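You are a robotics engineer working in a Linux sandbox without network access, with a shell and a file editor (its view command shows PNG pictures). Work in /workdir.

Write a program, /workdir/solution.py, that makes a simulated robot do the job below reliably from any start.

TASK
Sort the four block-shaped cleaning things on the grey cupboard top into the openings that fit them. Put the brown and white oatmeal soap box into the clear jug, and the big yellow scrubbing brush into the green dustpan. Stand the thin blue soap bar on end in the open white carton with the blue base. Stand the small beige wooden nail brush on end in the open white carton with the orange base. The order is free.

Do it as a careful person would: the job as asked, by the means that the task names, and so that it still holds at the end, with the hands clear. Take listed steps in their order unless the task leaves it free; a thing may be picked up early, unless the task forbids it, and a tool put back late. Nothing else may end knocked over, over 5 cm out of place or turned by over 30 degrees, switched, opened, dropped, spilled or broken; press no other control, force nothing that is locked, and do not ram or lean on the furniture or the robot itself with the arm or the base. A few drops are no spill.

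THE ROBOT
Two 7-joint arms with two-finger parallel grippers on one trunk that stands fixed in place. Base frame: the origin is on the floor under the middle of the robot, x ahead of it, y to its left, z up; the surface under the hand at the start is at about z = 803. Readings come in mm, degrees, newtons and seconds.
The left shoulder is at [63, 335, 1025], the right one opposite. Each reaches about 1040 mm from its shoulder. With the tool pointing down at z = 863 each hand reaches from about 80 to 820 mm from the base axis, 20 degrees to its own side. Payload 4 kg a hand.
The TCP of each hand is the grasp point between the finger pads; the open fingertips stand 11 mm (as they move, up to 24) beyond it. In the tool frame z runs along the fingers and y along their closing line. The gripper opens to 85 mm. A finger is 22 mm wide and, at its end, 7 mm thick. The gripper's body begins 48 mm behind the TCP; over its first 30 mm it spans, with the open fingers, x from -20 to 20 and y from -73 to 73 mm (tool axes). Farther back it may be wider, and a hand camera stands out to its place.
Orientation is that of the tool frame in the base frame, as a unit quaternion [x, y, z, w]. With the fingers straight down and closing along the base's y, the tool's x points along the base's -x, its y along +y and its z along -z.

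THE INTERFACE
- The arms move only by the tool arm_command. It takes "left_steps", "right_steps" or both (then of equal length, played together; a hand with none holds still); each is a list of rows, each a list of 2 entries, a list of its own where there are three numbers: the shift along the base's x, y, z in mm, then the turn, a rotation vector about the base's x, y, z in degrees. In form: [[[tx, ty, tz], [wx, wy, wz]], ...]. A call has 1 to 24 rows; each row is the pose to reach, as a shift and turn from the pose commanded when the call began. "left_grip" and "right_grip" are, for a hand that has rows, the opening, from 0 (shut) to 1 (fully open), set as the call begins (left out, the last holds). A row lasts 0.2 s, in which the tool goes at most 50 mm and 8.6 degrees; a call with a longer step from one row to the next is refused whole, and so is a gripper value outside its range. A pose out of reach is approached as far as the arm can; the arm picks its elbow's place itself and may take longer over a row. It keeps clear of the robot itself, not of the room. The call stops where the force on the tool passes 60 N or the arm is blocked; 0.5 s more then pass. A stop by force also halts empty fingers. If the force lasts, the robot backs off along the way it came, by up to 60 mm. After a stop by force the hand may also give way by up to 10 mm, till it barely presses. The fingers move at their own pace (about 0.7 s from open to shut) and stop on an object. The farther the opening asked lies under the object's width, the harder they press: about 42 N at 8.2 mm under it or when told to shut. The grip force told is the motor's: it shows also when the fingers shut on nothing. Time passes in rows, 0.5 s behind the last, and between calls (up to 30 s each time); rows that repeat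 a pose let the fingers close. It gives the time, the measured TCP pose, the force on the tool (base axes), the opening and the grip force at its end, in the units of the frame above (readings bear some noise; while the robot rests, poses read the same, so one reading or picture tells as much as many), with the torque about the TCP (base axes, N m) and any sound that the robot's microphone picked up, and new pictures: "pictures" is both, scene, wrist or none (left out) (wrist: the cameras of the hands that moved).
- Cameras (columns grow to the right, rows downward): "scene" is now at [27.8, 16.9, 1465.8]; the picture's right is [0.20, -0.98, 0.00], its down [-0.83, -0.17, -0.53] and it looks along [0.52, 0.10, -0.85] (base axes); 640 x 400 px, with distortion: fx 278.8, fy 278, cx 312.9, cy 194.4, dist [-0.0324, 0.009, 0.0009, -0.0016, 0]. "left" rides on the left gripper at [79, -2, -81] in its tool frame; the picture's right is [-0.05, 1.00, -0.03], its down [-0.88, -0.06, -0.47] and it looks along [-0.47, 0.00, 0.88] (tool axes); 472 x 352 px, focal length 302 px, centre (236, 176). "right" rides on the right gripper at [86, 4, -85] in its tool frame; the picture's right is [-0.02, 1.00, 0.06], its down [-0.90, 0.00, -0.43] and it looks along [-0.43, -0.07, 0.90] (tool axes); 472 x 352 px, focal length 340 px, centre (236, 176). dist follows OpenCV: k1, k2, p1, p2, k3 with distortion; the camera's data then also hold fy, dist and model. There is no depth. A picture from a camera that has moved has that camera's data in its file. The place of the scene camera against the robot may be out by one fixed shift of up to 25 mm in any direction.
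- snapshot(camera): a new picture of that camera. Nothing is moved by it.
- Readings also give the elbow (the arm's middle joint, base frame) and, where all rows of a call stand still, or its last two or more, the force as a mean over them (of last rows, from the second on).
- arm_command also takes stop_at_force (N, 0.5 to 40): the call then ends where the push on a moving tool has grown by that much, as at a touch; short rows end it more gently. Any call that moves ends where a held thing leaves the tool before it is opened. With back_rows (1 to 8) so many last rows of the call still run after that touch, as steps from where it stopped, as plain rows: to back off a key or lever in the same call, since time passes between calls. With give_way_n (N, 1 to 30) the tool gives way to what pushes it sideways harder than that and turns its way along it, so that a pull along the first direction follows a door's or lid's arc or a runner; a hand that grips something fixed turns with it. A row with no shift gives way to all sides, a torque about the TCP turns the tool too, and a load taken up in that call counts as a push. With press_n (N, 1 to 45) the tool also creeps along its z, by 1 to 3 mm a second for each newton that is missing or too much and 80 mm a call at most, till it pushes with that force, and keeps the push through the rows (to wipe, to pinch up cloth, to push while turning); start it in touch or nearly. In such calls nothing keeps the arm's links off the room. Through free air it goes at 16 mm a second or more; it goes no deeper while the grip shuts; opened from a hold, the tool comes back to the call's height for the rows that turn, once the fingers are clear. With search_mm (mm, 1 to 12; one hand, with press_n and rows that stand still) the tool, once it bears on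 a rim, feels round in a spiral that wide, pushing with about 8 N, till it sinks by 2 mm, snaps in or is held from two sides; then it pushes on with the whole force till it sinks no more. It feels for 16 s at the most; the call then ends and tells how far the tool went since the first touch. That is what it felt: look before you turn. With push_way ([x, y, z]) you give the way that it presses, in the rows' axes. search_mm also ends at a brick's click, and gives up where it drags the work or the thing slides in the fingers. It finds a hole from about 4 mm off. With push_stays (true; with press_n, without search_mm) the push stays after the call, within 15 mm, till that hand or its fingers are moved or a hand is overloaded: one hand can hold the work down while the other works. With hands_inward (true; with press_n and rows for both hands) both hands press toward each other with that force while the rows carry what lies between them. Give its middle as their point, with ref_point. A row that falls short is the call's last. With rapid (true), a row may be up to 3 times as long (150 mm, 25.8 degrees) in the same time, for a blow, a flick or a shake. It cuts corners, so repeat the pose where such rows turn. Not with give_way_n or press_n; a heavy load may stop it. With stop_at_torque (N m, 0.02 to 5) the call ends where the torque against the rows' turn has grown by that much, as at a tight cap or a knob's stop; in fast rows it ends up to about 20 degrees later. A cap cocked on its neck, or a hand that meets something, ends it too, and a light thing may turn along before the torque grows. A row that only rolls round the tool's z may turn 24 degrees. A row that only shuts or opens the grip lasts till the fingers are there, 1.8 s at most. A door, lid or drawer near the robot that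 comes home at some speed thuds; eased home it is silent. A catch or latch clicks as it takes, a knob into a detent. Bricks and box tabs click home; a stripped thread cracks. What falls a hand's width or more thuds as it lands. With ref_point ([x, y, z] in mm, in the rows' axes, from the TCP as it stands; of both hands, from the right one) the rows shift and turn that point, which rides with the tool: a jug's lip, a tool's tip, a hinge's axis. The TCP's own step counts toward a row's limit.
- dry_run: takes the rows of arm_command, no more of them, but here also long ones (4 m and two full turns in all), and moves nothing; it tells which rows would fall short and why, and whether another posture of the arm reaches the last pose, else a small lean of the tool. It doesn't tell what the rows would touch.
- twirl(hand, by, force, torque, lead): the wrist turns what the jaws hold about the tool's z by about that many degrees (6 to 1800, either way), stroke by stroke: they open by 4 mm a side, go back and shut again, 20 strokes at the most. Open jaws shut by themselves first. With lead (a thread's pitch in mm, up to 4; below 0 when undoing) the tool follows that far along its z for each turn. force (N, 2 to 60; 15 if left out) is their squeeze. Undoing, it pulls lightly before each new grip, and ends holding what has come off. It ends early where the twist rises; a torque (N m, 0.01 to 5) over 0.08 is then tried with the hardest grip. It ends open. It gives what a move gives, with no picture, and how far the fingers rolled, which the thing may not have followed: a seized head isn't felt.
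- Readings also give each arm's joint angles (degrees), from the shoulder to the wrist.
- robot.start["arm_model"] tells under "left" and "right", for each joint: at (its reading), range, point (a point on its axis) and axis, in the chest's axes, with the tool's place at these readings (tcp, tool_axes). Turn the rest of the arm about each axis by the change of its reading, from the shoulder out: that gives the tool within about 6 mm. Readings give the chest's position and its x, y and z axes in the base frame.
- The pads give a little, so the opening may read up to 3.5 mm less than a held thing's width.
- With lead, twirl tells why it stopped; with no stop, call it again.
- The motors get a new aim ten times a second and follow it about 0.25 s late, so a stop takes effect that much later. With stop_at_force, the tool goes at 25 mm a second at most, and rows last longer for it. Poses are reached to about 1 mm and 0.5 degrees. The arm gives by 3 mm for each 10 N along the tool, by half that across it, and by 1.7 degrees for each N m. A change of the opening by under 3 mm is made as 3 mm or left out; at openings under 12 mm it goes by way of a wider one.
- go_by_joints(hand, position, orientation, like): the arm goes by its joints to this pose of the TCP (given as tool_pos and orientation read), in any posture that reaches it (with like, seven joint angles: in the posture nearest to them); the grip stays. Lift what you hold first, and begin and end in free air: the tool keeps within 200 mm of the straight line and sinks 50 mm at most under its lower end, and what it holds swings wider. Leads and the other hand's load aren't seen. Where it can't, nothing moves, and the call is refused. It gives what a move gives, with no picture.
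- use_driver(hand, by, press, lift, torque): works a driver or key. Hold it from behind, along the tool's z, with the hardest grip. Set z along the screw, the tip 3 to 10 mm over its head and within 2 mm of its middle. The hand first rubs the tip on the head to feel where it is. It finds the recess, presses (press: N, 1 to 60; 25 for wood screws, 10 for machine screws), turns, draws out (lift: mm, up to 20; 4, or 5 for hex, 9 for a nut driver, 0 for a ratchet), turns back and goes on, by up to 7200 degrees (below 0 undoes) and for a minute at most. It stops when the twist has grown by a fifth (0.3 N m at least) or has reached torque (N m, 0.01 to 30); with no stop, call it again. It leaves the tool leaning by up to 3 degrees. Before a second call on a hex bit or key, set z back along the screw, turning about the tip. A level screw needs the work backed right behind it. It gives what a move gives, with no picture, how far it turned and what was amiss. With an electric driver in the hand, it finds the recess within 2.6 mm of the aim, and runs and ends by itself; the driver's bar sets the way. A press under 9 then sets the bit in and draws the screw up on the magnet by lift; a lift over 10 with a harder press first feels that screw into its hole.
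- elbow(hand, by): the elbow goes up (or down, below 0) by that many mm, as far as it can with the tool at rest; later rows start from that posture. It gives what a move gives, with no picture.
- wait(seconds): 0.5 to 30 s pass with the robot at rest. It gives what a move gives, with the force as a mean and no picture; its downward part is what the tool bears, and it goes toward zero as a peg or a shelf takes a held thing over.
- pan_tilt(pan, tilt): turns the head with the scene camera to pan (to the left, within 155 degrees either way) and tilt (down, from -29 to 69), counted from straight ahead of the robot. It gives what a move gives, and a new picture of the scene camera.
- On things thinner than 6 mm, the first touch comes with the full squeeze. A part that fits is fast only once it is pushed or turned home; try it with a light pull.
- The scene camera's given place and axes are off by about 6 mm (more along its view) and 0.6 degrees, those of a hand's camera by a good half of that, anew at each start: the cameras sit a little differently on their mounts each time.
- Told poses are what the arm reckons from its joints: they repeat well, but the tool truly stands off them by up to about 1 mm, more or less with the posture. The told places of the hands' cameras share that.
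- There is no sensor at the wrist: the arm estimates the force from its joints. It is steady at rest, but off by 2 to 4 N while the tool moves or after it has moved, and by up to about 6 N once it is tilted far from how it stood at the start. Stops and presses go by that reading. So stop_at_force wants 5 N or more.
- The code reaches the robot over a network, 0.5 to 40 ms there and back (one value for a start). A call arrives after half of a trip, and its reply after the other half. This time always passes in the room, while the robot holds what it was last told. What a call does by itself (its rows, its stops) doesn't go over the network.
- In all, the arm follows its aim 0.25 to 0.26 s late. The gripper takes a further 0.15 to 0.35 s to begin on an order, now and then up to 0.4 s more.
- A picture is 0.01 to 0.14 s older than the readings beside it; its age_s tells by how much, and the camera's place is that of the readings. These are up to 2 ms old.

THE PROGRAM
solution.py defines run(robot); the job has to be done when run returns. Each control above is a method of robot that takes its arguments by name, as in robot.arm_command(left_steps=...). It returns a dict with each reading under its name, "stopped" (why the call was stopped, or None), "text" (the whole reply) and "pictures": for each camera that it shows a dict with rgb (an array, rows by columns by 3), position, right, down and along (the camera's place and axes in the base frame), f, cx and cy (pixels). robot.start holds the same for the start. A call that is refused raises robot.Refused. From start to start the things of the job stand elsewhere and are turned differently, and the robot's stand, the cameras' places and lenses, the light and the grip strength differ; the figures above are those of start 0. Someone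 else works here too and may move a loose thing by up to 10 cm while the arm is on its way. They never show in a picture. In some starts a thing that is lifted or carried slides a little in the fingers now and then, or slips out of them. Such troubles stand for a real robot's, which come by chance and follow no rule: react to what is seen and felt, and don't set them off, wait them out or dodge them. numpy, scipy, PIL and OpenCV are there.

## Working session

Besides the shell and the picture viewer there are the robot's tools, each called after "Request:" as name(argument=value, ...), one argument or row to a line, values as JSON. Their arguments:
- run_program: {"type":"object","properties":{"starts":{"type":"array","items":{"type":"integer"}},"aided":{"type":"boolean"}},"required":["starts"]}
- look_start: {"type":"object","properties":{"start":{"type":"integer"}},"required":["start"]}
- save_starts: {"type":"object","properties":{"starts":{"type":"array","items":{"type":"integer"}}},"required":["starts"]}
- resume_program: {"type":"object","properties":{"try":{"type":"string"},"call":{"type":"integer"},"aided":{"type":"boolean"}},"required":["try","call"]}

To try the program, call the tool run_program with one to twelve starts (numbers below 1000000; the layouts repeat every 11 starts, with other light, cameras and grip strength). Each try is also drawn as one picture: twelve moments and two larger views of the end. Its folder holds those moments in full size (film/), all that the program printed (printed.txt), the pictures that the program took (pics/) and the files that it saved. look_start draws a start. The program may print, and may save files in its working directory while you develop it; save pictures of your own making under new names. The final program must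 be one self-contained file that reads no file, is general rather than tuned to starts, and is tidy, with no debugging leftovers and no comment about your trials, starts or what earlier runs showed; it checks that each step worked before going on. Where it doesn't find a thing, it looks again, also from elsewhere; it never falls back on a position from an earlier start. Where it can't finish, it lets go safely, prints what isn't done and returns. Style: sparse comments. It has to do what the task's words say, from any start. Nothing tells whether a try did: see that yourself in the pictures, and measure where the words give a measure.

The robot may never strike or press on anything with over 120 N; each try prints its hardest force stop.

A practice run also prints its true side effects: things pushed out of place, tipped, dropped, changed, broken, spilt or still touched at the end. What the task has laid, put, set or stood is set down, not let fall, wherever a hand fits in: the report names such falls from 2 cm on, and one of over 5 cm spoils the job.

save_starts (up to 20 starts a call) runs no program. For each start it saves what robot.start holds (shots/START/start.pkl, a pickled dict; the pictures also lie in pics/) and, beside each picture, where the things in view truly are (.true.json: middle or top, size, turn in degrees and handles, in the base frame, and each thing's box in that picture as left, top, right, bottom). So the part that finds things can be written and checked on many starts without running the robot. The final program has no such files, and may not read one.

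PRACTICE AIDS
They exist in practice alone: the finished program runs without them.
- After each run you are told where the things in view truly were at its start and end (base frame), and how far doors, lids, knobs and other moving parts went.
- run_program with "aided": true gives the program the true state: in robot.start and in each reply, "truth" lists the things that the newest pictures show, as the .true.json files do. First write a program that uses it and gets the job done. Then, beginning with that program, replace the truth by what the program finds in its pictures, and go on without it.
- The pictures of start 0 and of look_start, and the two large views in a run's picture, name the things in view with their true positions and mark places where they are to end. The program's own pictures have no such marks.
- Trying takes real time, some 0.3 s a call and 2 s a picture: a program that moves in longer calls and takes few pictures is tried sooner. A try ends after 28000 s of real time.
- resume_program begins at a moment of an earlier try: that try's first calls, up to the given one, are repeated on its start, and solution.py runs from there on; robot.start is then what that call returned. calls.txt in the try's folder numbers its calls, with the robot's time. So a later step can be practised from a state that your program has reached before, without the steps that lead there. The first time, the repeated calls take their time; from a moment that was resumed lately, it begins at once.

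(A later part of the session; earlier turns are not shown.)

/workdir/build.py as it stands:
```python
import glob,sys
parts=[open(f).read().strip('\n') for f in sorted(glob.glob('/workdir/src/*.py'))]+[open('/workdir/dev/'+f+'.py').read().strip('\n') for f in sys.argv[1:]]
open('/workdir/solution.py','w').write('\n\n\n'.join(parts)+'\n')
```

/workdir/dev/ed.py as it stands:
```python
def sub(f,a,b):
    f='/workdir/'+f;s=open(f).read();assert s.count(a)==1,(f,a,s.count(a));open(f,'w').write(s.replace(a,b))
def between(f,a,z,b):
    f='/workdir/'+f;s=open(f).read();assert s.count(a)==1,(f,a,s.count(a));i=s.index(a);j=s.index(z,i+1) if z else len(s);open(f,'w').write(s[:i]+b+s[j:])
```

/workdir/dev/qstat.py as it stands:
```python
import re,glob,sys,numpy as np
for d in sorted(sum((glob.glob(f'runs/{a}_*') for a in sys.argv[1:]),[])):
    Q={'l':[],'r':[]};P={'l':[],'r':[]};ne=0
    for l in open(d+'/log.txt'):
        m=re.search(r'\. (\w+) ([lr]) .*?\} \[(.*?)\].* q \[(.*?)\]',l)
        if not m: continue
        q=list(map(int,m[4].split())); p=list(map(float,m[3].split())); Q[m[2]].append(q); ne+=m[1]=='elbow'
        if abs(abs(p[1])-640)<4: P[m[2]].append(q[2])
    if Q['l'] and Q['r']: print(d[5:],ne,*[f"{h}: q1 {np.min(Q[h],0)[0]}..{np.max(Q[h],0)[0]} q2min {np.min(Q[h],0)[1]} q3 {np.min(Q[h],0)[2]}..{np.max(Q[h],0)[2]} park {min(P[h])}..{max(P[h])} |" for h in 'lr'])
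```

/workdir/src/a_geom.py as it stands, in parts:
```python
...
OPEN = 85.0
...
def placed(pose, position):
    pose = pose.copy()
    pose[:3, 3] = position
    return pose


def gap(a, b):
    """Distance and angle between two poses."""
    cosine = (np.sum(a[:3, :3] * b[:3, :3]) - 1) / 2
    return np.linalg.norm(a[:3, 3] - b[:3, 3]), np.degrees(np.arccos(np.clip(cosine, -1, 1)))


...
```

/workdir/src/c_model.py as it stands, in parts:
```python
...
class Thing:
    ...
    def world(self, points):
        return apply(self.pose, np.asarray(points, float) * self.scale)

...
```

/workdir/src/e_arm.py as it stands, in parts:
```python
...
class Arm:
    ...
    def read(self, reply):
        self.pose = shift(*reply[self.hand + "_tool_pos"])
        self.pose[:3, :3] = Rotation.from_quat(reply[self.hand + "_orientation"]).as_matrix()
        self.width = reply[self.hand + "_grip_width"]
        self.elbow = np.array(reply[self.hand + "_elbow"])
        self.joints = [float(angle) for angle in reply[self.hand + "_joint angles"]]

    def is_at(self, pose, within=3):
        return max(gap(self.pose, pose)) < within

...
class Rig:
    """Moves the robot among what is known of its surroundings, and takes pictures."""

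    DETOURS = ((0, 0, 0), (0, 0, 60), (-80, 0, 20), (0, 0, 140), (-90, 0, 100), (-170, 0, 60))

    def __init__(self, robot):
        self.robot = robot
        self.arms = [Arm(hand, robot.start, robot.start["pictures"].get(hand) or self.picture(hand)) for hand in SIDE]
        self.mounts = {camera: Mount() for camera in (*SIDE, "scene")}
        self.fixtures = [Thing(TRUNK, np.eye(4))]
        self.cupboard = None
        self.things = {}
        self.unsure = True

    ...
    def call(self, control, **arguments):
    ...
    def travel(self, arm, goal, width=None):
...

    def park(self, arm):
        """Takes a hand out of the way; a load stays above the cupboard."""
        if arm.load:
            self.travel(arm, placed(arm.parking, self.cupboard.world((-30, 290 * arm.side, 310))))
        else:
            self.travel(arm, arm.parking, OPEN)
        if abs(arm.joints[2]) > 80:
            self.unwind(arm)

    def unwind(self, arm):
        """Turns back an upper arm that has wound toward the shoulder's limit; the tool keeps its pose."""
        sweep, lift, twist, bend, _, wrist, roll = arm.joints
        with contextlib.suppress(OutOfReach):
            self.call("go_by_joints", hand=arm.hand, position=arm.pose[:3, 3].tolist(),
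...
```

Request:
resume_program(
  try="022_start43",
  call=211,
  aided=true,
)

```text
start 43: the program crashed; ended at 862 s after 608 calls; force stops 0; side effects: none; picture: runs/023_start43/film.png
truly, at the start (base frame, mm): blue soap bar middle [498.0, -265.0, 798.0], turned 4.0 degrees; light bulb box middle [506.0, -174.0, 852.0], turned 80.0 degrees; nail brush middle [500.0, -80.0, 810.0], turned 152.0 degrees; light bulb box middle [378.0, -169.0, 852.0], turned -88.0 degrees; soap box middle [456.0, 52.0, 810.0], turned 11.0 degrees; measuring jug middle [650.0, 59.0, 866.0], turned 74.0 degrees; scrubbing brush middle [423.0, 132.0, 835.0], turned -172.0 degrees; dustpan middle [562.0, 279.0, 825.0], turned 166.0 degrees
truly, at the end (base frame, mm): blue soap bar middle [498.0, -265.0, 798.0], turned 4.0 degrees; light bulb box middle [506.0, -174.0, 852.0], turned 80.0 degrees; nail brush middle [500.0, -80.0, 810.0], turned 152.0 degrees; light bulb box middle [378.0, -169.0, 852.0], turned -88.0 degrees; soap box middle [462.0, 49.0, 810.0], turned 45.0 degrees; measuring jug middle [649.0, 60.0, 866.0], turned 73.0 degrees; scrubbing brush middle [511.0, 288.0, 823.0], turned -104.0 degrees; dustpan middle [562.0, 278.0, 825.0], turned 166.0 degrees
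truly, parts that move: left cupboard door turns from 0 (shut) to 108 (open) degrees: 0 at the start, 0 to 0 on the way, 0 at the end; right cupboard door turns from 0 (shut) to 108 (open) degrees: 0 at the start, 0 to 0 on the way, 0 at the end
not get to its place
survey: the left hand does not get to its place
survey: the left hand does not get to its place
survey: the left hand does not get to its place
survey: the left hand does not get to its place
survey: the left hand does not get to its place
survey: the left hand does not get to its place
survey: the left hand does not get to its place
survey: the left hand does not get to its place
survey: the left hand does not get to its place
survey: the left hand does not get to its place
survey: the left hand does not get to its place
survey: the left hand does not get to its place
survey: the left hand does not get to its place
survey: the left hand does not get to its place
survey: the left hand does not get to its place
survey: the left hand does not get to its place
survey: the left hand does not get to its place
survey: the left hand does not get to its place
survey: the left hand does not get to its place
survey: the left hand does not get to its place
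survey: the left hand does not get to its place
survey: the left hand does not get to its place
survey: the left hand does not get to its place
survey: the left hand does not get to its place
survey: the left hand does not get to its place
survey: the left hand does not get to its place
survey: the left hand does not get to its place
survey: the left hand does not get to its place
survey: the left hand does not get to its place
survey: the left hand does not get to its place
survey: the left hand does not get to its place
survey: the left hand does not get to its place
survey: the left hand does not get to its place
survey: the left hand does not get to its place
survey: the left hand does not get to its place
survey: the left hand does not get to its place
survey: the left hand does not get to its place
NOT DONE: the scrubbing brush is not in the dustpan.
NOT DONE: the soap box is not in the jug.
NOT DONE: the nail brush is not in the orange carton.
NOT DONE: the blue soap bar is not in the blue carton.
Traceback (most recent call last):
  File "solution.py", line 1763, in run
    s = S['s']; pickle.dump(shots, open('shots.pkl', 'wb')); pickle.dump(({c: m.__dict__ for c, m in s.mounts.items()}, s.cupboard and s.cupboard.pose), open('state.pkl', 'wb'))
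        ~^^^^^
KeyError: 's'
```

```bash
cd /workdir && W=420 ./lg 023_start43 0 9999 a | head -14; head -c 1500 runs/023_start43/log.txt | sed -n 2,3p; grep -E "^(20[5-9]|21[0-3]) " runs/023_start43/calls.txt; head -3 runs/022_start43/log.txt; wc -l runs/022_start43/calls.txt
```

```text
 0.0 survey dustpan scrubbing brush blue carton orange carton blue soap bar nail brush soap box jug
 395.8 . arm_c l 24 {} [ 315. 585. 1157.] w 85.0 F [ 1. -0. -2.] q [ 84 -53 41 96 59 117 176] 
 396.6 . elbow l 0 {'by': 162.17} [ 315. 584. 1157.] w 85.0 F [ 1. -0. -2.] q [ 84 -53 41 96 59 117 176] 
 397.4 . arm_c l 24 {} [ 315. 584. 1157.] w 85.0 F [ 1. -0. -1.] q [ 84 -53 41 96 58 117 175] 
 398.1 . elbow l 0 {'by': 160.9} [ 315. 584. 1157.] w 85.0 F [ 1. -0. -1.] q [ 84 -53 41 96 58 117 175] 
 398.9 . arm_c l 24 {} [ 315. 583. 1156.] w 85.0 F [ 0. -0. -1.] q [ 84 -53 41 96 58 117 176] 
 399.7 . elbow l 0 {'by': 162.14} [ 315. 583. 1156.] w 85.0 F [ 0. -1. -1.] q [ 84 -53 41 96 58 117 176] 
 399.7 TROUBLE in survey dustpan scrubbing brush blue carton orange carton blue soap bar nail brush soap box jug the left hand does not get to its place
 399.7 survey scrubbing brush dustpan
 400.5 . arm_c l 24 {} [ 315. 582. 1155.] w 85.0 F [ 1. -0. -1.] q [ 84 -53 41 97 58 117 176] 
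 401.3 . elbow l 0 {'by': 161.5} [ 315. 582. 1155.] w 85.0 F [ 1. -0. -1.] q [ 84 -53 41 97 58 117 176] 
 402.0 . arm_c l 24 {} [ 315. 581. 1155.] w 85.0 F [ 0. -0. -1.] q [ 84 -53 41 97 58 117 176] 
 402.8 . elbow l 0 {'by': 161.59} [ 315. 581. 1155.] w 85.0 F [ 0. -0. -1.] q [ 84 -53 41 97 58 117 176] 
 403.6 . arm_c l 24 {} [ 316. 580. 1154.] w 85.0 F [ 0. -0. -1.] q [ 84 -53 41 97 58 117 176] 
 395.8   . arm_c l 24 {} [ 315.  585. 1157.] w 85.0 F [ 1. -0. -2.] q [ 84 -53  41  96  59 117 176] 
 396.6   . elbow l 0 {'by': 162.17} [ 315.  584. 1157.] w 85.0 F [ 1. -0. -2.] q [ 84 -53  41  96  59 117 176] 
205 378.9 s arm_command
206 382.0 s arm_command
207 384.3 s arm_command
208 389.8 s arm_command
209 391.5 s arm_command
210 393.0 s arm_command
211 394.0 s wait
212 394.0 s snapshot
213 394.0 s snapshot
   0.0 survey dustpan scrubbing brush blue carton orange carton blue soap bar nail brush soap box jug
 114.8   . arm_c l 18 {} [ 479.  110. 1137.] w 85.0 F [ 0.  0. -1.] q [ 23  19 -16  69  14  88 117] 
 118.3   . arm_c l 10 {} [ 572.  138. 1112.] w 85.0 F [-0. -1. -1.] q [ 28  40   0  38  14 108  66] 
815 runs/022_start43/calls.txt
```

View /workdir/runs/023_start43/film.png

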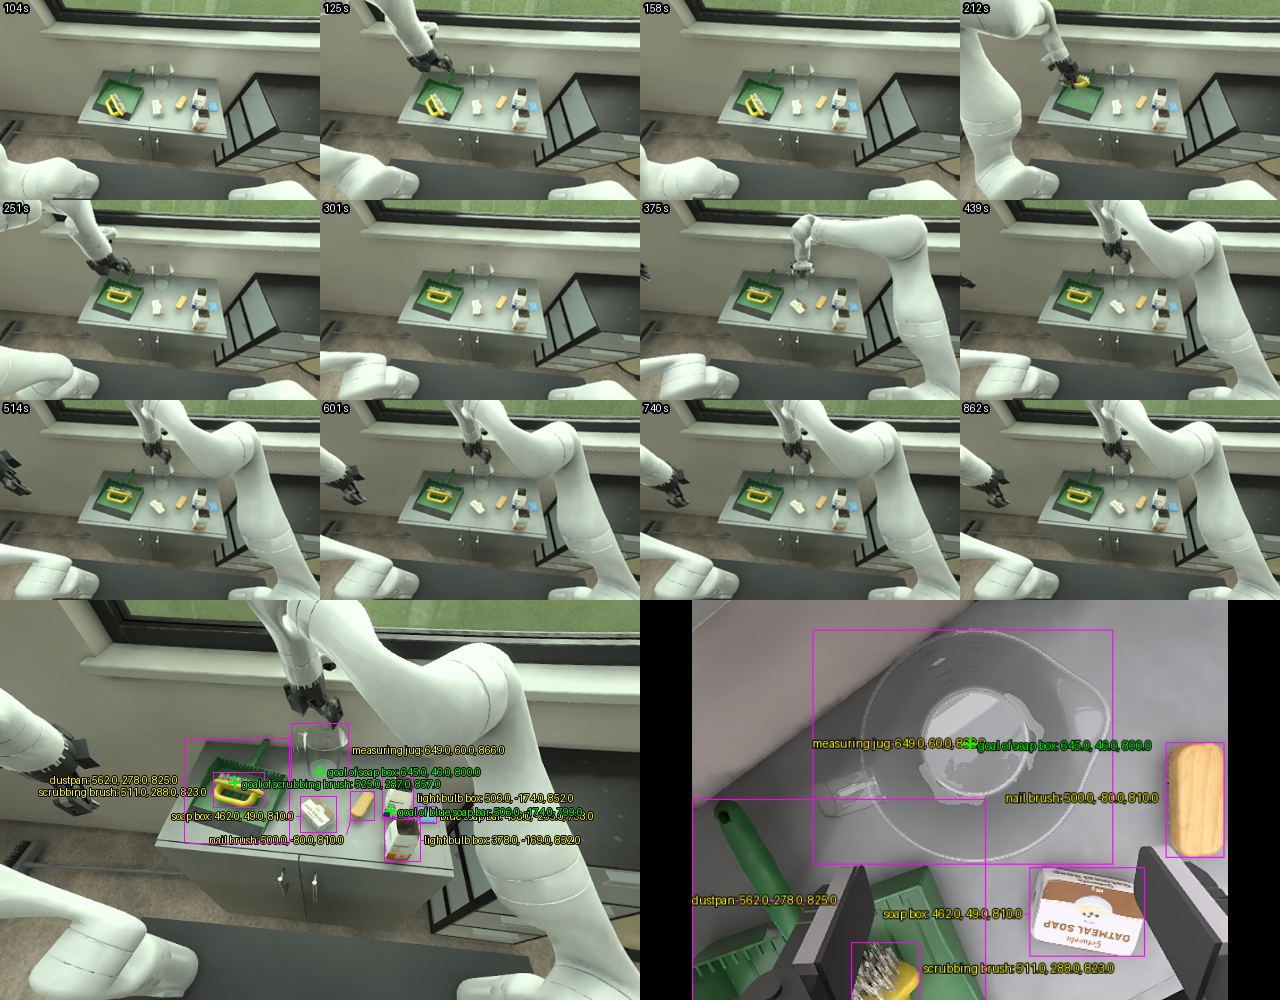

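```bash
cd /workdir && python - <<'E'
exec(open('/workdir/dev/ed.py').read())
sub('src/e_arm.py','''        self.joints = [float(angle) for angle in reply[self.hand + "_joint angles"]]
''','''        self.wound_up = abs(reply[self.hand + "_joint angles"][2]) > 80
''')
between('src/e_arm.py','    def park(self, arm):',None,'''    def park(self, arm):
        """Takes a hand out of the way, where its arm can unwind; a load stays above the cupboard."""
        goal = placed(arm.parking, self.cupboard.world((-30, 290 * arm.side, 310))) if arm.load else arm.parking
        try:
            self.travel(arm, goal, None if arm.load else OPEN)
        except OutOfReach:
            if gap(arm.pose, goal)[0] > 130:
                self.travel(arm, placed(arm.pose, goal[:3, 3]))
        if arm.wound_up or not arm.is_at(goal):
            with contextlib.suppress(OutOfReach):
                self.call("go_by_joints", hand=arm.hand, position=goal[:3, 3].tolist(), like=self.EASY_JOINTS,
                          orientation=Rotation.from_matrix(goal[:3, :3]).as_quat().tolist())
''')
sub('src/e_arm.py','''(-90, 0, 100), (-170, 0, 60))
''','''(-90, 0, 100), (-170, 0, 60))
    EASY_JOINTS = [-25, 20, 0, 70, 0, 95, 65]
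''')
E
python build.py log
```

```text
(no output)
```

Request:
resume_program(
  try="022_start43",
  call=211,
  aided=true,
)

```text
start 43: the program ran to its end; ended at 1344 s after 522 calls; force stops 0; side effects: none; picture: runs/024_start43/film.png
truly, at the start (base frame, mm): blue soap bar middle [498.0, -265.0, 798.0], turned 4.0 degrees; light bulb box middle [506.0, -174.0, 852.0], turned 80.0 degrees; nail brush middle [500.0, -80.0, 810.0], turned 152.0 degrees; light bulb box middle [378.0, -169.0, 852.0], turned -88.0 degrees; soap box middle [456.0, 52.0, 810.0], turned 11.0 degrees; measuring jug middle [650.0, 59.0, 866.0], turned 74.0 degrees; scrubbing brush middle [423.0, 132.0, 835.0], turned -172.0 degrees; dustpan middle [562.0, 279.0, 825.0], turned 166.0 degrees
truly, at the end (base frame, mm): light bulb box middle [505.0, -174.0, 852.0], turned 81.0 degrees; nail brush middle [379.0, -186.0, 843.0], turned 92.0 degrees; light bulb box middle [379.0, -178.0, 852.0], turned -88.0 degrees; soap box middle [656.0, 47.0, 843.0], turned 30.0 degrees; measuring jug middle [649.0, 61.0, 866.0], turned 72.0 degrees; scrubbing brush middle [518.0, 290.0, 823.0], turned -103.0 degrees; dustpan middle [562.0, 278.0, 825.0], turned 166.0 degrees
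truly, parts that move: left cupboard door turns from 0 (shut) to 108 (open) degrees: 0 at the start, 0 to 0 on the way, 0 at the end; right cupboard door turns from 0 (shut) to 108 (open) degrees: 0 at the start, 0 to 0 on the way, 0 at the end
soap box: the left hand has lost what it held
soap box: the left hand has lost what it held
blue soap bar: the left hand has lost what it held
The scrubbing brush is in the dustpan.
The soap box is in the jug.
The nail brush is in the orange carton.
The blue soap bar is in the blue carton.
```

```bash
cd /workdir && W=200 ./lg 024_start43 0 9999 a | grep -B1 -E "go_by|elbow" | head -40; python dev/qstat.py 024; ./sm 024; W=200 ./lg 024_start43 0 9999 | grep -E "survey|take_stock" | cut -c1-50
```

```text
 395.8 . arm_c l 24 {} [ 315. 584. 1158.] w 85.0 F [ 1. -0. -2.] q [ 84 -53 41 96 58 118 175] 
 396.6 . elbow l 0 {'by': 162.24} [ 315. 584. 1158.] w 85.0 F [ 1. -1. -2.] q [ 84 -53 41 96 58 118 175] 
 397.4 . arm_c l 24 {} [ 315. 583. 1157.] w 85.0 F [ 1. -0. -1.] q [ 84 -53 41 96 58 117 175] 
 398.2 . elbow l 0 {'by': 162.09} [ 315. 583. 1157.] w 85.0 F [ 1. -0. -1.] q [ 84 -53 41 96 58 117 175] 
 398.9 . arm_c l 24 {} [ 315. 583. 1156.] w 85.0 F [ 1. -0. -1.] q [ 84 -53 41 96 58 117 175] 
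 399.7 . elbow l 0 {'by': 161.9} [ 315. 583. 1156.] w 85.0 F [ 1. -0. -1.] q [ 84 -53 41 96 58 117 175] 
 405.9 . go_by l 0 {} [ 390. 640. 1180.] w 85.0 F [-0. -1. -1.] q [-40 20 6 57 -2 103 85] 
--
 763.1 . arm_c l 3 {} [459. 25. 881.] w 62.0 F [-1. 0. -1.] q [-17 45 -43 111 -35 26 -53] 
 765.1 . elbow l 0 {'by': 40.47} [459. 25. 880.] w 62.0 F [-2. 0. -1.] q [ 2 37 -14 112 -62 41 -31] 
--
1063.1 . arm_c r 13 {} [ 460. 0. 1016.] w 9.0 F [ 0. -3. -1.] q [-29 55 -51 111 -67 48 130] 
1065.2 . elbow r 0 {'by': 70.41} [ 460. 0. 1016.] w 9.0 F [ 0. -2. -1.] q [ -4 42 -10 112 -84 77 138] 
024_start43 5 l: q1 -63..84 q2min -53 q3 -59..41 park -37..14 | r: q1 -46..69 q2min 6 q3 -51..54 park -5..54 |
== 024_start43 scru [47.6 -1.7 31. ] 106;soap [ 5.6 -10.5 51. ] 90;nail [ -1.1 -12.2 51. ] 85;blue [-3.2 -3.3 33. ] 90;
 559.5 TROUBLE in pick soap box left the left hand has lost what it held
 668.2 TROUBLE in hand_over left the left hand has lost what it held
 892.5 measure left v75-77 moved 7.1 score 0.61 at [-0.9 1.6 51.7] err[-1.5 -0.6 3.2] tilt 43/43
1056.7 measure right v106-108 moved 17.0 score 0.62 at [ 3.4 1.8 52.5] err[ 0.4 1.7 -0.2] tilt 46/47
1107.5 TROUBLE in inspect left the left hand has lost what it held
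 0.0 survey dustpan scrubbing brush blue carton or
 465.5 take_stock v3-13 dustpa 0.65 [564. 277. 792
 559.5 survey soap box jug
 624.1 take_stock v26-36 dustpa 0.64 [564. 277. 79
 668.2 survey soap box jug
 732.2 take_stock v41-51 dustpa 0.63 [564. 277. 79
1107.5 survey blue soap bar blue carton
1170.1 take_stock v117-127 dustpa 0.64 [564. 277. 
1289.9 survey dustpan scrubbing brush blue carton 
1344.0 take_stock v149-159 dustpa 0.64 [564. 277. 
```

Request:
run_program(
  starts=[51,52,53,54,55,56,57,58,59,60,61],
  aided=true,
)

```text
start 51: the program ran to its end; ended at 563 s after 323 calls; force stops 0; side effects: none; picture: runs/025_start51/film.png
truly, at the start (base frame, mm): blue soap bar middle [350.0, -143.0, 808.0], turned 166.0 degrees; light bulb box middle [427.0, -321.0, 863.0], turned -77.0 degrees; nail brush middle [282.0, -238.0, 821.0], turned -84.0 degrees; light bulb box middle [564.0, -197.0, 863.0], turned 177.0 degrees; soap box middle [425.0, -48.0, 821.0], turned 59.0 degrees; measuring jug middle [554.0, 27.0, 876.0], turned 72.0 degrees; scrubbing brush middle [311.0, 4.0, 846.0], turned 89.0 degrees; dustpan middle [450.0, 246.0, 836.0], turned 172.0 degrees
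truly, at the end (base frame, mm): light bulb box middle [428.0, -321.0, 863.0], turned -77.0 degrees; nail brush middle [567.0, -189.0, 854.0], turned -93.0 degrees; light bulb box middle [564.0, -196.0, 863.0], turned 177.0 degrees; soap box middle [553.0, 13.0, 854.0], turned 55.0 degrees; measuring jug middle [554.0, 27.0, 876.0], turned 72.0 degrees; scrubbing brush middle [410.0, 252.0, 850.0], turned -98.0 degrees; dustpan middle [450.0, 246.0, 836.0], turned 172.0 degrees
truly, parts that move: right cupboard door turns from 0 (shut) to 108 (open) degrees: 0 at the start, 0 to 0 on the way, 0 at the end
nail brush: the nail brush does not show where it was
The scrubbing brush is in the dustpan.
The soap box is in the jug.
The nail brush is in the orange carton.
The blue soap bar is in the blue carton.

start 52: the program ran to its end; ended at 491 s after 288 calls; force stops 0; side effects: none; picture: runs/025_start52/film.png
truly, at the start (base frame, mm): blue soap bar middle [408.0, -201.0, 801.0], turned -151.0 degrees; light bulb box middle [638.0, -149.0, 855.0], turned 55.0 degrees; nail brush middle [673.0, -56.0, 813.0], turned 123.0 degrees; light bulb box middle [509.0, -21.0, 855.0], turned -66.0 degrees; soap box middle [381.0, -28.0, 813.0], turned -31.0 degrees; measuring jug middle [573.0, 137.0, 869.0], turned 26.0 degrees; scrubbing brush middle [383.0, 236.0, 838.0], turned 179.0 degrees; dustpan middle [492.0, 417.0, 828.0], turned -168.0 degrees
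truly, at the end (base frame, mm): light bulb box middle [638.0, -149.0, 855.0], turned 54.0 degrees; nail brush middle [513.0, -27.0, 847.0], turned 107.0 degrees; light bulb box middle [510.0, -23.0, 855.0], turned -67.0 degrees; soap box middle [562.0, 128.0, 846.0], turned 8.0 degrees; measuring jug middle [573.0, 137.0, 869.0], turned 26.0 degrees; scrubbing brush middle [452.0, 410.0, 842.0], turned -78.0 degrees; dustpan middle [492.0, 417.0, 828.0], turned -168.0 degrees
truly, parts that move: right cupboard door turns from 0 (shut) to 108 (open) degrees: 0 at the start, 0 to 0 on the way, 0 at the end
The scrubbing brush is in the dustpan.
The soap box is in the jug.
The nail brush is in the orange carton.
The blue soap bar is in the blue carton.

start 53: the program ran to its end; ended at 468 s after 271 calls; force stops 0; side effects: none; picture: runs/025_start53/film.png
truly, at the start (base frame, mm): blue soap bar middle [374.0, -271.0, 809.0], turned 58.0 degrees; light bulb box middle [637.0, -326.0, 864.0], turned 121.0 degrees; nail brush middle [512.0, -229.0, 822.0], turned 121.0 degrees; light bulb box middle [631.0, -229.0, 864.0], turned 103.0 degrees; soap box middle [428.0, -91.0, 822.0], turned -138.0 degrees; measuring jug middle [626.0, -51.0, 877.0], turned 108.0 degrees; scrubbing brush middle [413.0, 51.0, 847.0], turned 178.0 degrees; dustpan middle [468.0, 284.0, 836.0], turned 17.0 degrees
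truly, at the end (base frame, mm): light bulb box middle [636.0, -325.0, 864.0], turned 122.0 degrees; nail brush middle [632.0, -236.0, 855.0], turned 114.0 degrees; light bulb box middle [631.0, -230.0, 864.0], turned 103.0 degrees; soap box middle [642.0, -68.0, 855.0], turned 36.0 degrees; measuring jug middle [626.0, -51.0, 877.0], turned 108.0 degrees; scrubbing brush middle [507.0, 295.0, 850.0], turned 106.0 degrees; dustpan middle [468.0, 284.0, 836.0], turned 17.0 degrees
truly, parts that move: right cupboard door turns from 0 (shut) to 108 (open) degrees: 0 at the start, 0 to 0 on the way, 0 at the end
The scrubbing brush is in the dustpan.
The soap box is in the jug.
The nail brush is in the orange carton.
The blue soap bar is in the blue carton.

start 54: the program ran to its end; ended at 478 s after 272 calls; force stops 0; side effects: none; picture: runs/025_start54/film.png
truly, at the start (base frame, mm): blue soap bar middle [497.0, -265.0, 798.0], turned 4.0 degrees; light bulb box middle [506.0, -174.0, 852.0], turned 80.0 degrees; nail brush middle [500.0, -80.0, 810.0], turned 152.0 degrees; light bulb box middle [378.0, -169.0, 852.0], turned -88.0 degrees; soap box middle [456.0, 52.0, 810.0], turned 11.0 degrees; measuring jug middle [650.0, 58.0, 866.0], turned 74.0 degrees; scrubbing brush middle [423.0, 132.0, 835.0], turned -172.0 degrees; dustpan middle [562.0, 279.0, 825.0], turned 166.0 degrees
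truly, at the end (base frame, mm): light bulb box middle [505.0, -174.0, 852.0], turned 80.0 degrees; nail brush middle [374.0, -176.0, 844.0], turned 53.0 degrees; light bulb box middle [378.0, -170.0, 852.0], turned -88.0 degrees; soap box middle [653.0, 46.0, 843.0], turned -133.0 degrees; measuring jug middle [650.0, 58.0, 866.0], turned 74.0 degrees; scrubbing brush middle [523.0, 289.0, 839.0], turned -104.0 degrees; dustpan middle [562.0, 279.0, 825.0], turned 166.0 degrees
truly, parts that move: right cupboard door turns from 0 (shut) to 108 (open) degrees: 0 at the start, 0 to 0 on the way, 0 at the end
The scrubbing brush is in the dustpan.
The soap box is in the jug.
The nail brush is in the orange carton.
The blue soap bar is in the blue carton.

start 55: the program ran to its end; ended at 986 s after 507 calls; force stops 0; side effects: none; picture: runs/025_start55/film.png
truly, at the start (base frame, mm): blue soap bar middle [548.0, -45.0, 808.0], turned -111.0 degrees; light bulb box middle [437.0, -209.0, 862.0], turned -10.0 degrees; nail brush middle [339.0, -255.0, 820.0], turned 125.0 degrees; light bulb box middle [319.0, 70.0, 862.0], turned 16.0 degrees; soap box middle [440.0, 108.0, 820.0], turned 172.0 degrees; measuring jug middle [569.0, 118.0, 876.0], turned 69.0 degrees; scrubbing brush middle [361.0, 220.0, 845.0], turned 175.0 degrees; dustpan middle [509.0, 374.0, 835.0], turned 173.0 degrees
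truly, at the end (base frame, mm): light bulb box middle [437.0, -209.0, 862.0], turned -11.0 degrees; nail brush middle [329.0, 73.0, 853.0], turned 15.0 degrees; light bulb box middle [323.0, 71.0, 862.0], turned 15.0 degrees; soap box middle [566.0, 107.0, 853.0], turned 66.0 degrees; measuring jug middle [569.0, 118.0, 876.0], turned 69.0 degrees; scrubbing brush middle [465.0, 379.0, 833.0], turned -97.0 degrees; dustpan middle [509.0, 373.0, 835.0], turned 173.0 degrees
truly, parts that move: left cupboard door turns from 0 (shut) to 108 (open) degrees: 0 at the start, 0 to 0 on the way, 0 at the end; right cupboard door turns from 0 (shut) to 108 (open) degrees: 0 at the start, 0 to 0 on the way, 0 at the end
scrubbing brush: the left hand has lost what it held
scrubbing brush: sliding it into the open
scrubbing brush: sliding it into the open
soap box: the soap box does not show where it was
The scrubbing brush is in the dustpan.
The soap box is in the jug.
The nail brush is in the orange carton.
The blue soap bar is in the blue carton.

start 56: the program ran to its end; ended at 493 s after 291 calls; force stops 0; side effects: none; picture: runs/025_start56/film.png
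truly, at the start (base frame, mm): blue soap bar middle [334.0, -57.0, 796.0], turned 30.0 degrees; light bulb box middle [339.0, -191.0, 850.0], turned -89.0 degrees; nail brush middle [528.0, -186.0, 808.0], turned 123.0 degrees; light bulb box middle [642.0, -205.0, 850.0], turned 13.0 degrees; soap box middle [506.0, -72.0, 808.0], turned 94.0 degrees; measuring jug middle [510.0, 51.0, 864.0], turned -171.0 degrees; scrubbing brush middle [358.0, 62.0, 833.0], turned 116.0 degrees; dustpan middle [505.0, 312.0, 823.0], turned 176.0 degrees
truly, at the end (base frame, mm): light bulb box middle [339.0, -193.0, 850.0], turned -90.0 degrees; nail brush middle [645.0, -204.0, 842.0], turned 89.0 degrees; light bulb box middle [642.0, -205.0, 850.0], turned 13.0 degrees; soap box middle [526.0, 59.0, 841.0], turned 154.0 degrees; measuring jug middle [510.0, 51.0, 864.0], turned -171.0 degrees; scrubbing brush middle [465.0, 314.0, 837.0], turned -95.0 degrees; dustpan middle [505.0, 312.0, 823.0], turned 176.0 degrees
truly, parts that move: right cupboard door turns from 0 (shut) to 108 (open) degrees: 0 at the start, 0 to 0 on the way, 0 at the end
The scrubbing brush is in the dustpan.
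The soap box is in the jug.
The nail brush is in the orange carton.
The blue soap bar is in the blue carton.

start 57: the program ran to its end; ended at 1586 s after 819 calls; force stops 0; side effects: none; picture: runs/025_start57/film.png
truly, at the start (base frame, mm): blue soap bar middle [613.0, -241.0, 808.0], turned -19.0 degrees; light bulb box middle [379.0, -30.0, 863.0], turned 97.0 degrees; nail brush middle [427.0, -271.0, 821.0], turned -50.0 degrees; light bulb box middle [337.0, -268.0, 863.0], turned 2.0 degrees; soap box middle [399.0, -150.0, 821.0], turned -77.0 degrees; measuring jug middle [570.0, -11.0, 876.0], turned 154.0 degrees; scrubbing brush middle [366.0, 141.0, 846.0], turned 175.0 degrees; dustpan middle [520.0, 278.0, 835.0], turned 168.0 degrees
truly, at the end (base frame, mm): light bulb box middle [379.0, -31.0, 863.0], turned 96.0 degrees; nail brush middle [344.0, -267.0, 854.0], turned 3.0 degrees; light bulb box middle [338.0, -268.0, 863.0], turned 2.0 degrees; soap box middle [591.0, -23.0, 854.0], turned -121.0 degrees; measuring jug middle [570.0, -11.0, 876.0], turned 154.0 degrees; scrubbing brush middle [481.0, 287.0, 849.0], turned -102.0 degrees; dustpan middle [520.0, 278.0, 835.0], turned 168.0 degrees
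truly, parts that move: right cupboard door turns from 0 (shut) to 108 (open) degrees: 0 at the start, 0 to 0 on the way, 0 at the end
nail brush: the left hand has lost what it held
nail brush: the right hand has lost what it held
blue soap bar: the right hand has lost what it held
blue soap bar: sliding it into the open
blue soap bar: the left hand has lost what it held
blue soap bar: the fingers closed to 33 mm, which is not its width
blue soap bar: the right hand has lost what it held
blue soap bar: the left hand has lost what it held
The scrubbing brush is in the dustpan.
The soap box is in the jug.
The nail brush is in the orange carton.
The blue soap bar is in the blue carton.

start 58: the program ran to its end; ended at 452 s after 270 calls; force stops 0; side effects: none; picture: runs/025_start58/film.png
truly, at the start (base frame, mm): blue soap bar middle [530.0, -299.0, 810.0], turned -111.0 degrees; light bulb box middle [576.0, -148.0, 865.0], turned 63.0 degrees; nail brush middle [439.0, -214.0, 823.0], turned -87.0 degrees; light bulb box middle [615.0, -64.0, 865.0], turned -37.0 degrees; soap box middle [356.0, 18.0, 823.0], turned 162.0 degrees; measuring jug middle [582.0, 93.0, 878.0], turned 109.0 degrees; scrubbing brush middle [381.0, 174.0, 848.0], turned -172.0 degrees; dustpan middle [516.0, 344.0, 838.0], turned -176.0 degrees
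truly, at the end (base frame, mm): light bulb box middle [577.0, -148.0, 865.0], turned 64.0 degrees; nail brush middle [612.0, -70.0, 856.0], turned 53.0 degrees; light bulb box middle [615.0, -64.0, 865.0], turned -37.0 degrees; soap box middle [586.0, 78.0, 856.0], turned 114.0 degrees; measuring jug middle [582.0, 93.0, 878.0], turned 109.0 degrees; scrubbing brush middle [476.0, 341.0, 852.0], turned -87.0 degrees; dustpan middle [516.0, 344.0, 838.0], turned -176.0 degrees
truly, parts that move: right cupboard door turns from 0 (shut) to 108 (open) degrees: 0 at the start, 0 to 0 on the way, 0 at the end; left cupboard door turns from 0 (shut) to 108 (open) degrees: 0 at the start, 0 to 0 on the way, 0 at the end
The scrubbing brush is in the dustpan.
The soap box is in the jug.
The nail brush is in the orange carton.
The blue soap bar is in the blue carton.

start 59: the program ran to its end; ended at 535 s after 315 calls; force stops 0; side effects: none; picture: runs/025_start59/film.png
truly, at the start (base frame, mm): blue soap bar middle [630.0, -335.0, 810.0], turned 34.0 degrees; light bulb box middle [497.0, -122.0, 864.0], turned -33.0 degrees; nail brush middle [353.0, -30.0, 822.0], turned -90.0 degrees; light bulb box middle [366.0, -267.0, 864.0], turned -89.0 degrees; soap box middle [458.0, -8.0, 822.0], turned 93.0 degrees; measuring jug middle [580.0, 50.0, 878.0], turned 82.0 degrees; scrubbing brush middle [394.0, 127.0, 847.0], turned -169.0 degrees; dustpan middle [536.0, 288.0, 837.0], turned -180.0 degrees
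truly, at the end (base frame, mm): light bulb box middle [497.0, -122.0, 864.0], turned -33.0 degrees; nail brush middle [373.0, -259.0, 856.0], turned 60.0 degrees; light bulb box middle [366.0, -266.0, 864.0], turned -89.0 degrees; soap box middle [577.0, 33.0, 855.0], turned 87.0 degrees; measuring jug middle [580.0, 50.0, 878.0], turned 82.0 degrees; scrubbing brush middle [496.0, 289.0, 851.0], turned -89.0 degrees; dustpan middle [536.0, 288.0, 837.0], turned -180.0 degrees
truly, parts that move: right cupboard door turns from 0 (shut) to 108 (open) degrees: 0 at the start, 0 to 0 on the way, 0 at the end
nail brush: the nail brush does not show where it was
The scrubbing brush is in the dustpan.
The soap box is in the jug.
The nail brush is in the orange carton.
The blue soap bar is in the blue carton.

start 60: the program ran to its end; ended at 464 s after 272 calls; force stops 0; side effects: none; picture: runs/025_start60/film.png
truly, at the start (base frame, mm): blue soap bar middle [413.0, -257.0, 805.0], turned -128.0 degrees; light bulb box middle [486.0, -173.0, 860.0], turned -158.0 degrees; nail brush middle [350.0, 14.0, 818.0], turned 70.0 degrees; light bulb box middle [621.0, -215.0, 860.0], turned 6.0 degrees; soap box middle [451.0, -9.0, 818.0], turned 37.0 degrees; measuring jug middle [577.0, 64.0, 873.0], turned 90.0 degrees; scrubbing brush middle [354.0, 108.0, 843.0], turned -169.0 degrees; dustpan middle [476.0, 289.0, 832.0], turned -176.0 degrees
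truly, at the end (base frame, mm): light bulb box middle [489.0, -173.0, 860.0], turned -154.0 degrees; light bulb box middle [620.0, -214.0, 860.0], turned 6.0 degrees; soap box middle [577.0, 50.0, 851.0], turned 88.0 degrees; measuring jug middle [577.0, 64.0, 873.0], turned 90.0 degrees; scrubbing brush middle [435.0, 286.0, 846.0], turned -86.0 degrees; dustpan middle [476.0, 289.0, 832.0], turned -176.0 degrees
truly, parts that move: right cupboard door turns from 0 (shut) to 108 (open) degrees: 0 at the start, 0 to 0 on the way, 0 at the end
The scrubbing brush is in the dustpan.
The soap box is in the jug.
The nail brush is in the orange carton.
The blue soap bar is in the blue carton.

start 61: the program ran to its end; ended at 444 s after 268 calls; force stops 0; side effects: none; picture: runs/025_start61/film.png
truly, at the start (base frame, mm): blue soap bar middle [541.0, -139.0, 803.0], turned -61.0 degrees; light bulb box middle [660.0, -155.0, 857.0], turned 57.0 degrees; nail brush middle [399.0, -242.0, 815.0], turned -112.0 degrees; light bulb box middle [398.0, -68.0, 857.0], turned -5.0 degrees; soap box middle [450.0, 60.0, 815.0], turned 66.0 degrees; measuring jug middle [607.0, -3.0, 871.0], turned 7.0 degrees; scrubbing brush middle [402.0, 155.0, 840.0], turned -170.0 degrees; dustpan middle [518.0, 311.0, 830.0], turned 176.0 degrees
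truly, at the end (base frame, mm): light bulb box middle [659.0, -154.0, 857.0], turned 58.0 degrees; nail brush middle [391.0, -65.0, 849.0], turned 177.0 degrees; light bulb box middle [397.0, -67.0, 857.0], turned -4.0 degrees; soap box middle [595.0, -1.0, 848.0], turned 19.0 degrees; measuring jug middle [607.0, -3.0, 871.0], turned 7.0 degrees; scrubbing brush middle [477.0, 314.0, 844.0], turned -93.0 degrees; dustpan middle [518.0, 311.0, 830.0], turned 176.0 degrees
truly, parts that move: right cupboard door turns from 0 (shut) to 108 (open) degrees: 0 at the start, 0 to 0 on the way, 0 at the end
The scrubbing brush is in the dustpan.
The soap box is in the jug.
The nail brush is in the orange carton.
The blue soap bar is in the blue carton.
```

```bash
cd /workdir && ./sm 025; python dev/qstat.py 025; grep -c go_by runs/025*/log.txt | tr '\n' ' '; W=230 ./lg 025_start55 60 560
```

```text
== 025_start51 scru [41.5 -0.8 46.4] 0;soap [ 0.8 -2.7 50.4] 90;nail [-8.1 2. 50.4] 85;blue [ 0.1 0.3 32.4] 90;
 268.1 TROUBLE in pick nail brush left the nail brush does not show where it was
== 025_start52 scru [41.4 -1.1 44.8] 0;soap [ 0.9 -3.8 48.8] 90;nail [ 1.2 -4.9 49.8] 84;blue [-0.1 -2.4 30.8] 90;
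 101.0 measure left v16-17 moved 8.9 score 0.79 at [-7. 1.1 42.3] err[-1.6 1. 2.6] tilt 0/4
 262.1 measure right v40-42 moved 7.3 score 0.39 at [-13.1 -0.3 24.5] err[-2.3 3.1 5.2] tilt 45/41
 282.2 measure right v43-45 moved 10.4 score 0.38 at [-9.2 0. 17.7] err[ 0.6 1. -2.5] tilt 62/47
 294.5 measure right v46-48 moved 8.4 score 0.37 at [-13.1 0.2 24.7] err[-3.6 3.4 4.4] tilt 44/39
 316.1 measure left v49-51 moved 11.0 score 0.73 at [-3.4 0.9 52.4] err[-0.2 0.6 -1.2] tilt 135/135
== 025_start53 scru [42.3 -1.3 43.7] 0;soap [ -7.5 -10. 48.7] 90;nail [-1.3 5.9 48.7] 90;blue [12.1 0.6 30.7] 110;
== 025_start54 scru [41.1 -0.5 46.1] 0;soap [ 3.8 -5.8 50.1] 90;nail [-5.8 -5.9 51.1] 84;blue [ 0.3 1.4 32.1] 90;
== 025_start55 scru [45.8 -0.8 29.3] 106;soap [ 3.1 -0.9 49.3] 90;nail [ 0.9 -7.7 49.3] 83;blue [ 2.1 -4.8 31.3] 90;
 101.9 TROUBLE in stow left scrubbing brush the left hand has lost what it held
 526.8 TROUBLE in pick soap box right the soap box does not show where it was
 744.3 measure left v109-111 moved 40.1 score 0.57 at [-4.5 0.4 36.3] err[-1.3 1.3 0.9] tilt 54/53
== 025_start56 scru [41.3 0.1 46. ] 0;soap [-2. -7. 50.] 90;nail [-0.1 -5.1 51. ] 90;blue [-7.2 -2.8 33. ] 78;
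== 025_start57 scru [40.9 -0.1 44.6] 0;soap [-8.7 1.1 49.6] 90;nail [ 0.7 -6.9 49.6] 83;blue [-5.4 7.3 31.6] 90;
 294.4 TROUBLE in stow left nail brush the left hand has lost what it held
 422.4 TROUBLE in inspect right the right hand has lost what it held
 693.7 TROUBLE in inspect right the right hand has lost what it held
 915.3 TROUBLE in hand_over left the left hand has lost what it held
1025.6 TROUBLE in pick blue soap bar right the fingers closed to 33 mm, which is not its width
1131.6 TROUBLE in pick blue soap bar right the right hand has lost what it held
1334.7 TROUBLE in inspect left the left hand has lost what it held
== 025_start58 scru [41.2 0.9 45.3] 0;soap [-0.5 0.3 49.3] 90;nail [-7.1 -2.7 49.3] 84;blue [ 0.1 -1.1 31.3] 90;
== 025_start59 scru [42.3 -1.8 44.9] 0;soap [-1.4 1. 48.9] 90;nail [ 5.7 6.9 49.9] 85;blue [-6.9 7.6 30.9] 90;
 104.0 measure left v16-17 moved 8.4 score 0.75 at [-6.2 -0.4 43.5] err[-1.3 0.4 2.2] tilt 1/3
 229.9 TROUBLE in pick nail brush left the nail brush does not show where it was
== 025_start60 scru [41.4 -0.7 44.9] 0;soap [ 0.6 0.3 49.9] 90;nail [ 5.9 -4.5 49.9] 90;blue [-6.4 -7.1 31.9] 90;
== 025_start61 scru [41.1 -0.1 44.7] 0;soap [ 3. 2. 48.7] 90;nail [ 0.8 4.8 49.7] 90;blue [ 0.7 1. 30.7] 90;
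025_start51 5 l: q1 -76..57 q2min -13 q3 -97..38 park -93..38 | r: q1 -52..105 q2min -26 q3 -44..124 park -16..124 |
025_start52 1 l: q1 -67..66 q2min -14 q3 -62..22 park -45..6 | r: q1 -25..66 q2min 2 q3 -13..44 park 31..44 |
025_start53 2 l: q1 -40..66 q2min 6 q3 -63..39 park 6..39 | r: q1 -38..40 q2min 0 q3 -24..78 park 10..78 |
025_start54 1 l: q1 -56..80 q2min -2 q3 -45..13 park -22..11 | r: q1 -46..80 q2min 5 q3 -53..56 park -6..56 |
025_start55 3 l: q1 -64..54 q2min -11 q3 -72..42 park -39..42 | r: q1 -49..117 q2min -37 q3 -63..150 park -9..150 |
025_start56 2 l: q1 -56..54 q2min -15 q3 -78..28 park -22..28 | r: q1 -35..83 q2min -16 q3 -12..60 park 15..60 |
025_start57 15 l: q1 -175..75 q2min -50 q3 -163..58 park -41..56 | r: q1 -176..162 q2min -44 q3 -164..151 park -52..117 |
025_start58 2 l: q1 -56..42 q2min -9 q3 -69..22 park -21..22 | r: q1 -62..34 q2min 1 q3 -73..10 park -36..10 |
025_start59 2 l: q1 -53..64 q2min 2 q3 -55..50 park -17..50 | r: q1 -51..49 q2min -18 q3 -62..46 park -13..46 |
025_start60 3 l: q1 -52..71 q2min -9 q3 -75..57 park -15..57 | r: q1 -32..71 q2min -2 q3 -16..88 park 20..43 |
025_start61 1 l: q1 -50..82 q2min -8 q3 -86..52 park -5..31 | r: q1 -43..104 q2min -26 q3 -35..123 park 1..123 |
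runs/025_start51/log.txt:1 runs/025_start52/log.txt:0 runs/025_start53/log.txt:0 runs/025_start54/log.txt:0 runs/025_start55/log.txt:1 runs/025_start56/log.txt:0 runs/025_start57/log.txt:3 runs/025_start58/log.txt:0 runs/025_start59/log.txt:0 runs/025_start60/log.txt:0 runs/025_start61/log.txt:1  62.9 take_stock v1-11 dustpa 0.55 [510. 373. 804.] | scrubb 0.70 [362. 220. 846.] | blue c 0.63 [ 438. -210. 804.] | orange 0.61 [319. 69. 804.] | blue s 0.81 [549. -46. 808.] | nail b 0.75 [ 339. -256. 821.] | soap b 0.57 [441. 
 62.9 plan_pick scrubbing brush left lean/roll [0. 0.] at [-5. 0. 39.1] w 44 cost 0.0
 62.9 pick scrubbing brush left 
 86.2 recheck scrubbing brush v12 err[ 1.8 -0.7 0.7] tilt 0/0 scrubb 0.77 n191 d0.7 | dustpa 0.66 n315 d0.8 | orange 0.56 n274 d0.8 | soap b 0.54 n219 d0.4 | jug 0.46 n160 d0.6
 92.6 recheck scrubbing brush v14 err[ 1. -0.7 0.7] tilt 0/0 scrubb 0.76 n217 d0.8 | dustpa 0.59 n257 d1.5 | orange 0.58 n170 d0.5 | soap b 0.52 n259 d0.7 | jug 0.45 n160 d0.6
 99.5 stow left scrubbing brush 
 101.9 TROUBLE in stow left scrubbing brush the left hand has lost what it held
 101.9 survey scrubbing brush dustpan
 157.2 take_stock v16-26 blue c 0.65 [ 438. -210. 804.] | orange 0.62 [319. 69. 804.] | blue s 0.82 [549. -46. 808.] | nail b 0.75 [ 339. -256. 821.] | soap b 0.57 [441. 108. 821.] | jug 0.54 [564. 104. 804.] | scrubb 0.49 [386. 3
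 224.0 take_stock v16-37 blue c 0.62 [ 438. -210. 804.] | orange 0.61 [319. 69. 804.] | blue s 0.80 [549. -46. 808.] | nail b 0.76 [ 340. -256. 821.] | soap b 0.56 [441. 108. 821.] | jug 0.55 [564. 104. 804.] | dustpa 0.49 [510. 3
 224.0 plan_pick scrubbing brush left lean/roll [ 4.4 -23.4] at [25. 11.5 35.8] w 41 cost 9.2
 224.0 pick scrubbing brush left 
 265.2 recheck scrubbing brush v38 err[ 0.6 -0.3 -2.2] tilt 106/104 scrubb 0.53 n287 d2.4 | dustpa 0.62 n447 d2.1
 266.3 plan_pick scrubbing brush None
 266.3 drag scrubbing brush left 
 277.2 recheck scrubbing brush v40 err[-0.9 -0.3 -2.2] tilt 106/104 scrubb 0.54 n286 d1.8 | dustpa 0.68 n415 d1.9
 292.8 survey scrubbing brush
 348.8 take_stock v42-52 blue c 0.64 [ 438. -210. 804.] | orange 0.61 [319. 69. 804.] | blue s 0.82 [549. -46. 808.] | nail b 0.75 [ 340. -256. 821.] | soap b 0.56 [441. 108. 821.] | jug 0.52 [564. 104. 804.] | dustpa 0.54 [510. 3
 348.8 plan_pick scrubbing brush None
 348.8 drag scrubbing brush left 
 374.4 recheck scrubbing brush v53 err[-0.5 -0.6 -1.4] tilt 106/105 scrubb 0.57 n292 d3.0 | dustpa 0.69 n433 d1.2
 389.7 survey scrubbing brush
 447.7 take_stock v55-65 blue c 0.64 [ 438. -210. 804.] | orange 0.63 [319. 69. 804.] | blue s 0.81 [549. -46. 808.] | nail b 0.75 [ 340. -256. 821.] | soap b 0.56 [441. 108. 821.] | jug 0.53 [564. 104. 804.] | dustpa 0.60 [511. 3
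 447.7 plan_pick scrubbing brush left lean/roll [-15.1 16.2] at [-19.6 15.6 33. ] w 37 cost 0.0
 447.7 pick scrubbing brush left 
 467.9 recheck scrubbing brush v66 err[-0.4 -1.9 -1.1] tilt 106/106 scrubb 0.66 n285 d1.8 | dustpa 0.61 n538 d2.1
 474.4 recheck scrubbing brush v68 err[-0.9 -2. -1.1] tilt 106/106 scrubb 0.59 n324 d0.6 | dustpa 0.50 n391 d1.8
 480.8 stow left scrubbing brush 
 484.1 measure left v70-71 moved 4.1 score 0.62 at [-15. 33.8 18.8] err[-1.2 1.1 0.5] tilt 78/81
 484.1 recheck dustpan v70 err[ 2.2 -0.1 0.7] tilt 0/0 dustpa 0.62 n326 d1.4
 484.1 has_moved v70-71 dustpan False
 484.1 lower left scrubbing brush dustpan 
 493.6 let_go left dustpan True
 502.3 recheck dustpan v72 err[ 1.4 -0.1 0.7] tilt 0/0 dustpa 0.66 n628 d1.0
 502.3 recheck scrubbing brush v72 err[ 2.4 -0.1 8.8] tilt 106/78 scrubb 0.35 n279 d3.3 | dustpa 0.67 n628 d0.3
 502.3 check_stowed left scrubbing brush FINAL [45.8 -0.8 29.3] tilt 106
 502.3 plan_pick soap box right lean/roll [ 0. -9.] at [10. -1.6 8.1] w 84 cost 0.4
 502.3 pick soap box right 
 517.6 recheck soap box v74 err[1.1 0.6 0.7] tilt 0/0 soap b 0.49 n296 d1.6 | orange 0.53 n154 d1.8 | blue s 0.82 n67 d0.5 | jug 0.55 n374 d1.1
 524.1 recheck soap box v76 err[ 27.1 -90.4 0.7] tilt 0/0 soap b 0.03 n342 d3.2
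 526.8 TROUBLE in pick soap box right the soap box does not show where it was
 526.8 survey soap box jug
```

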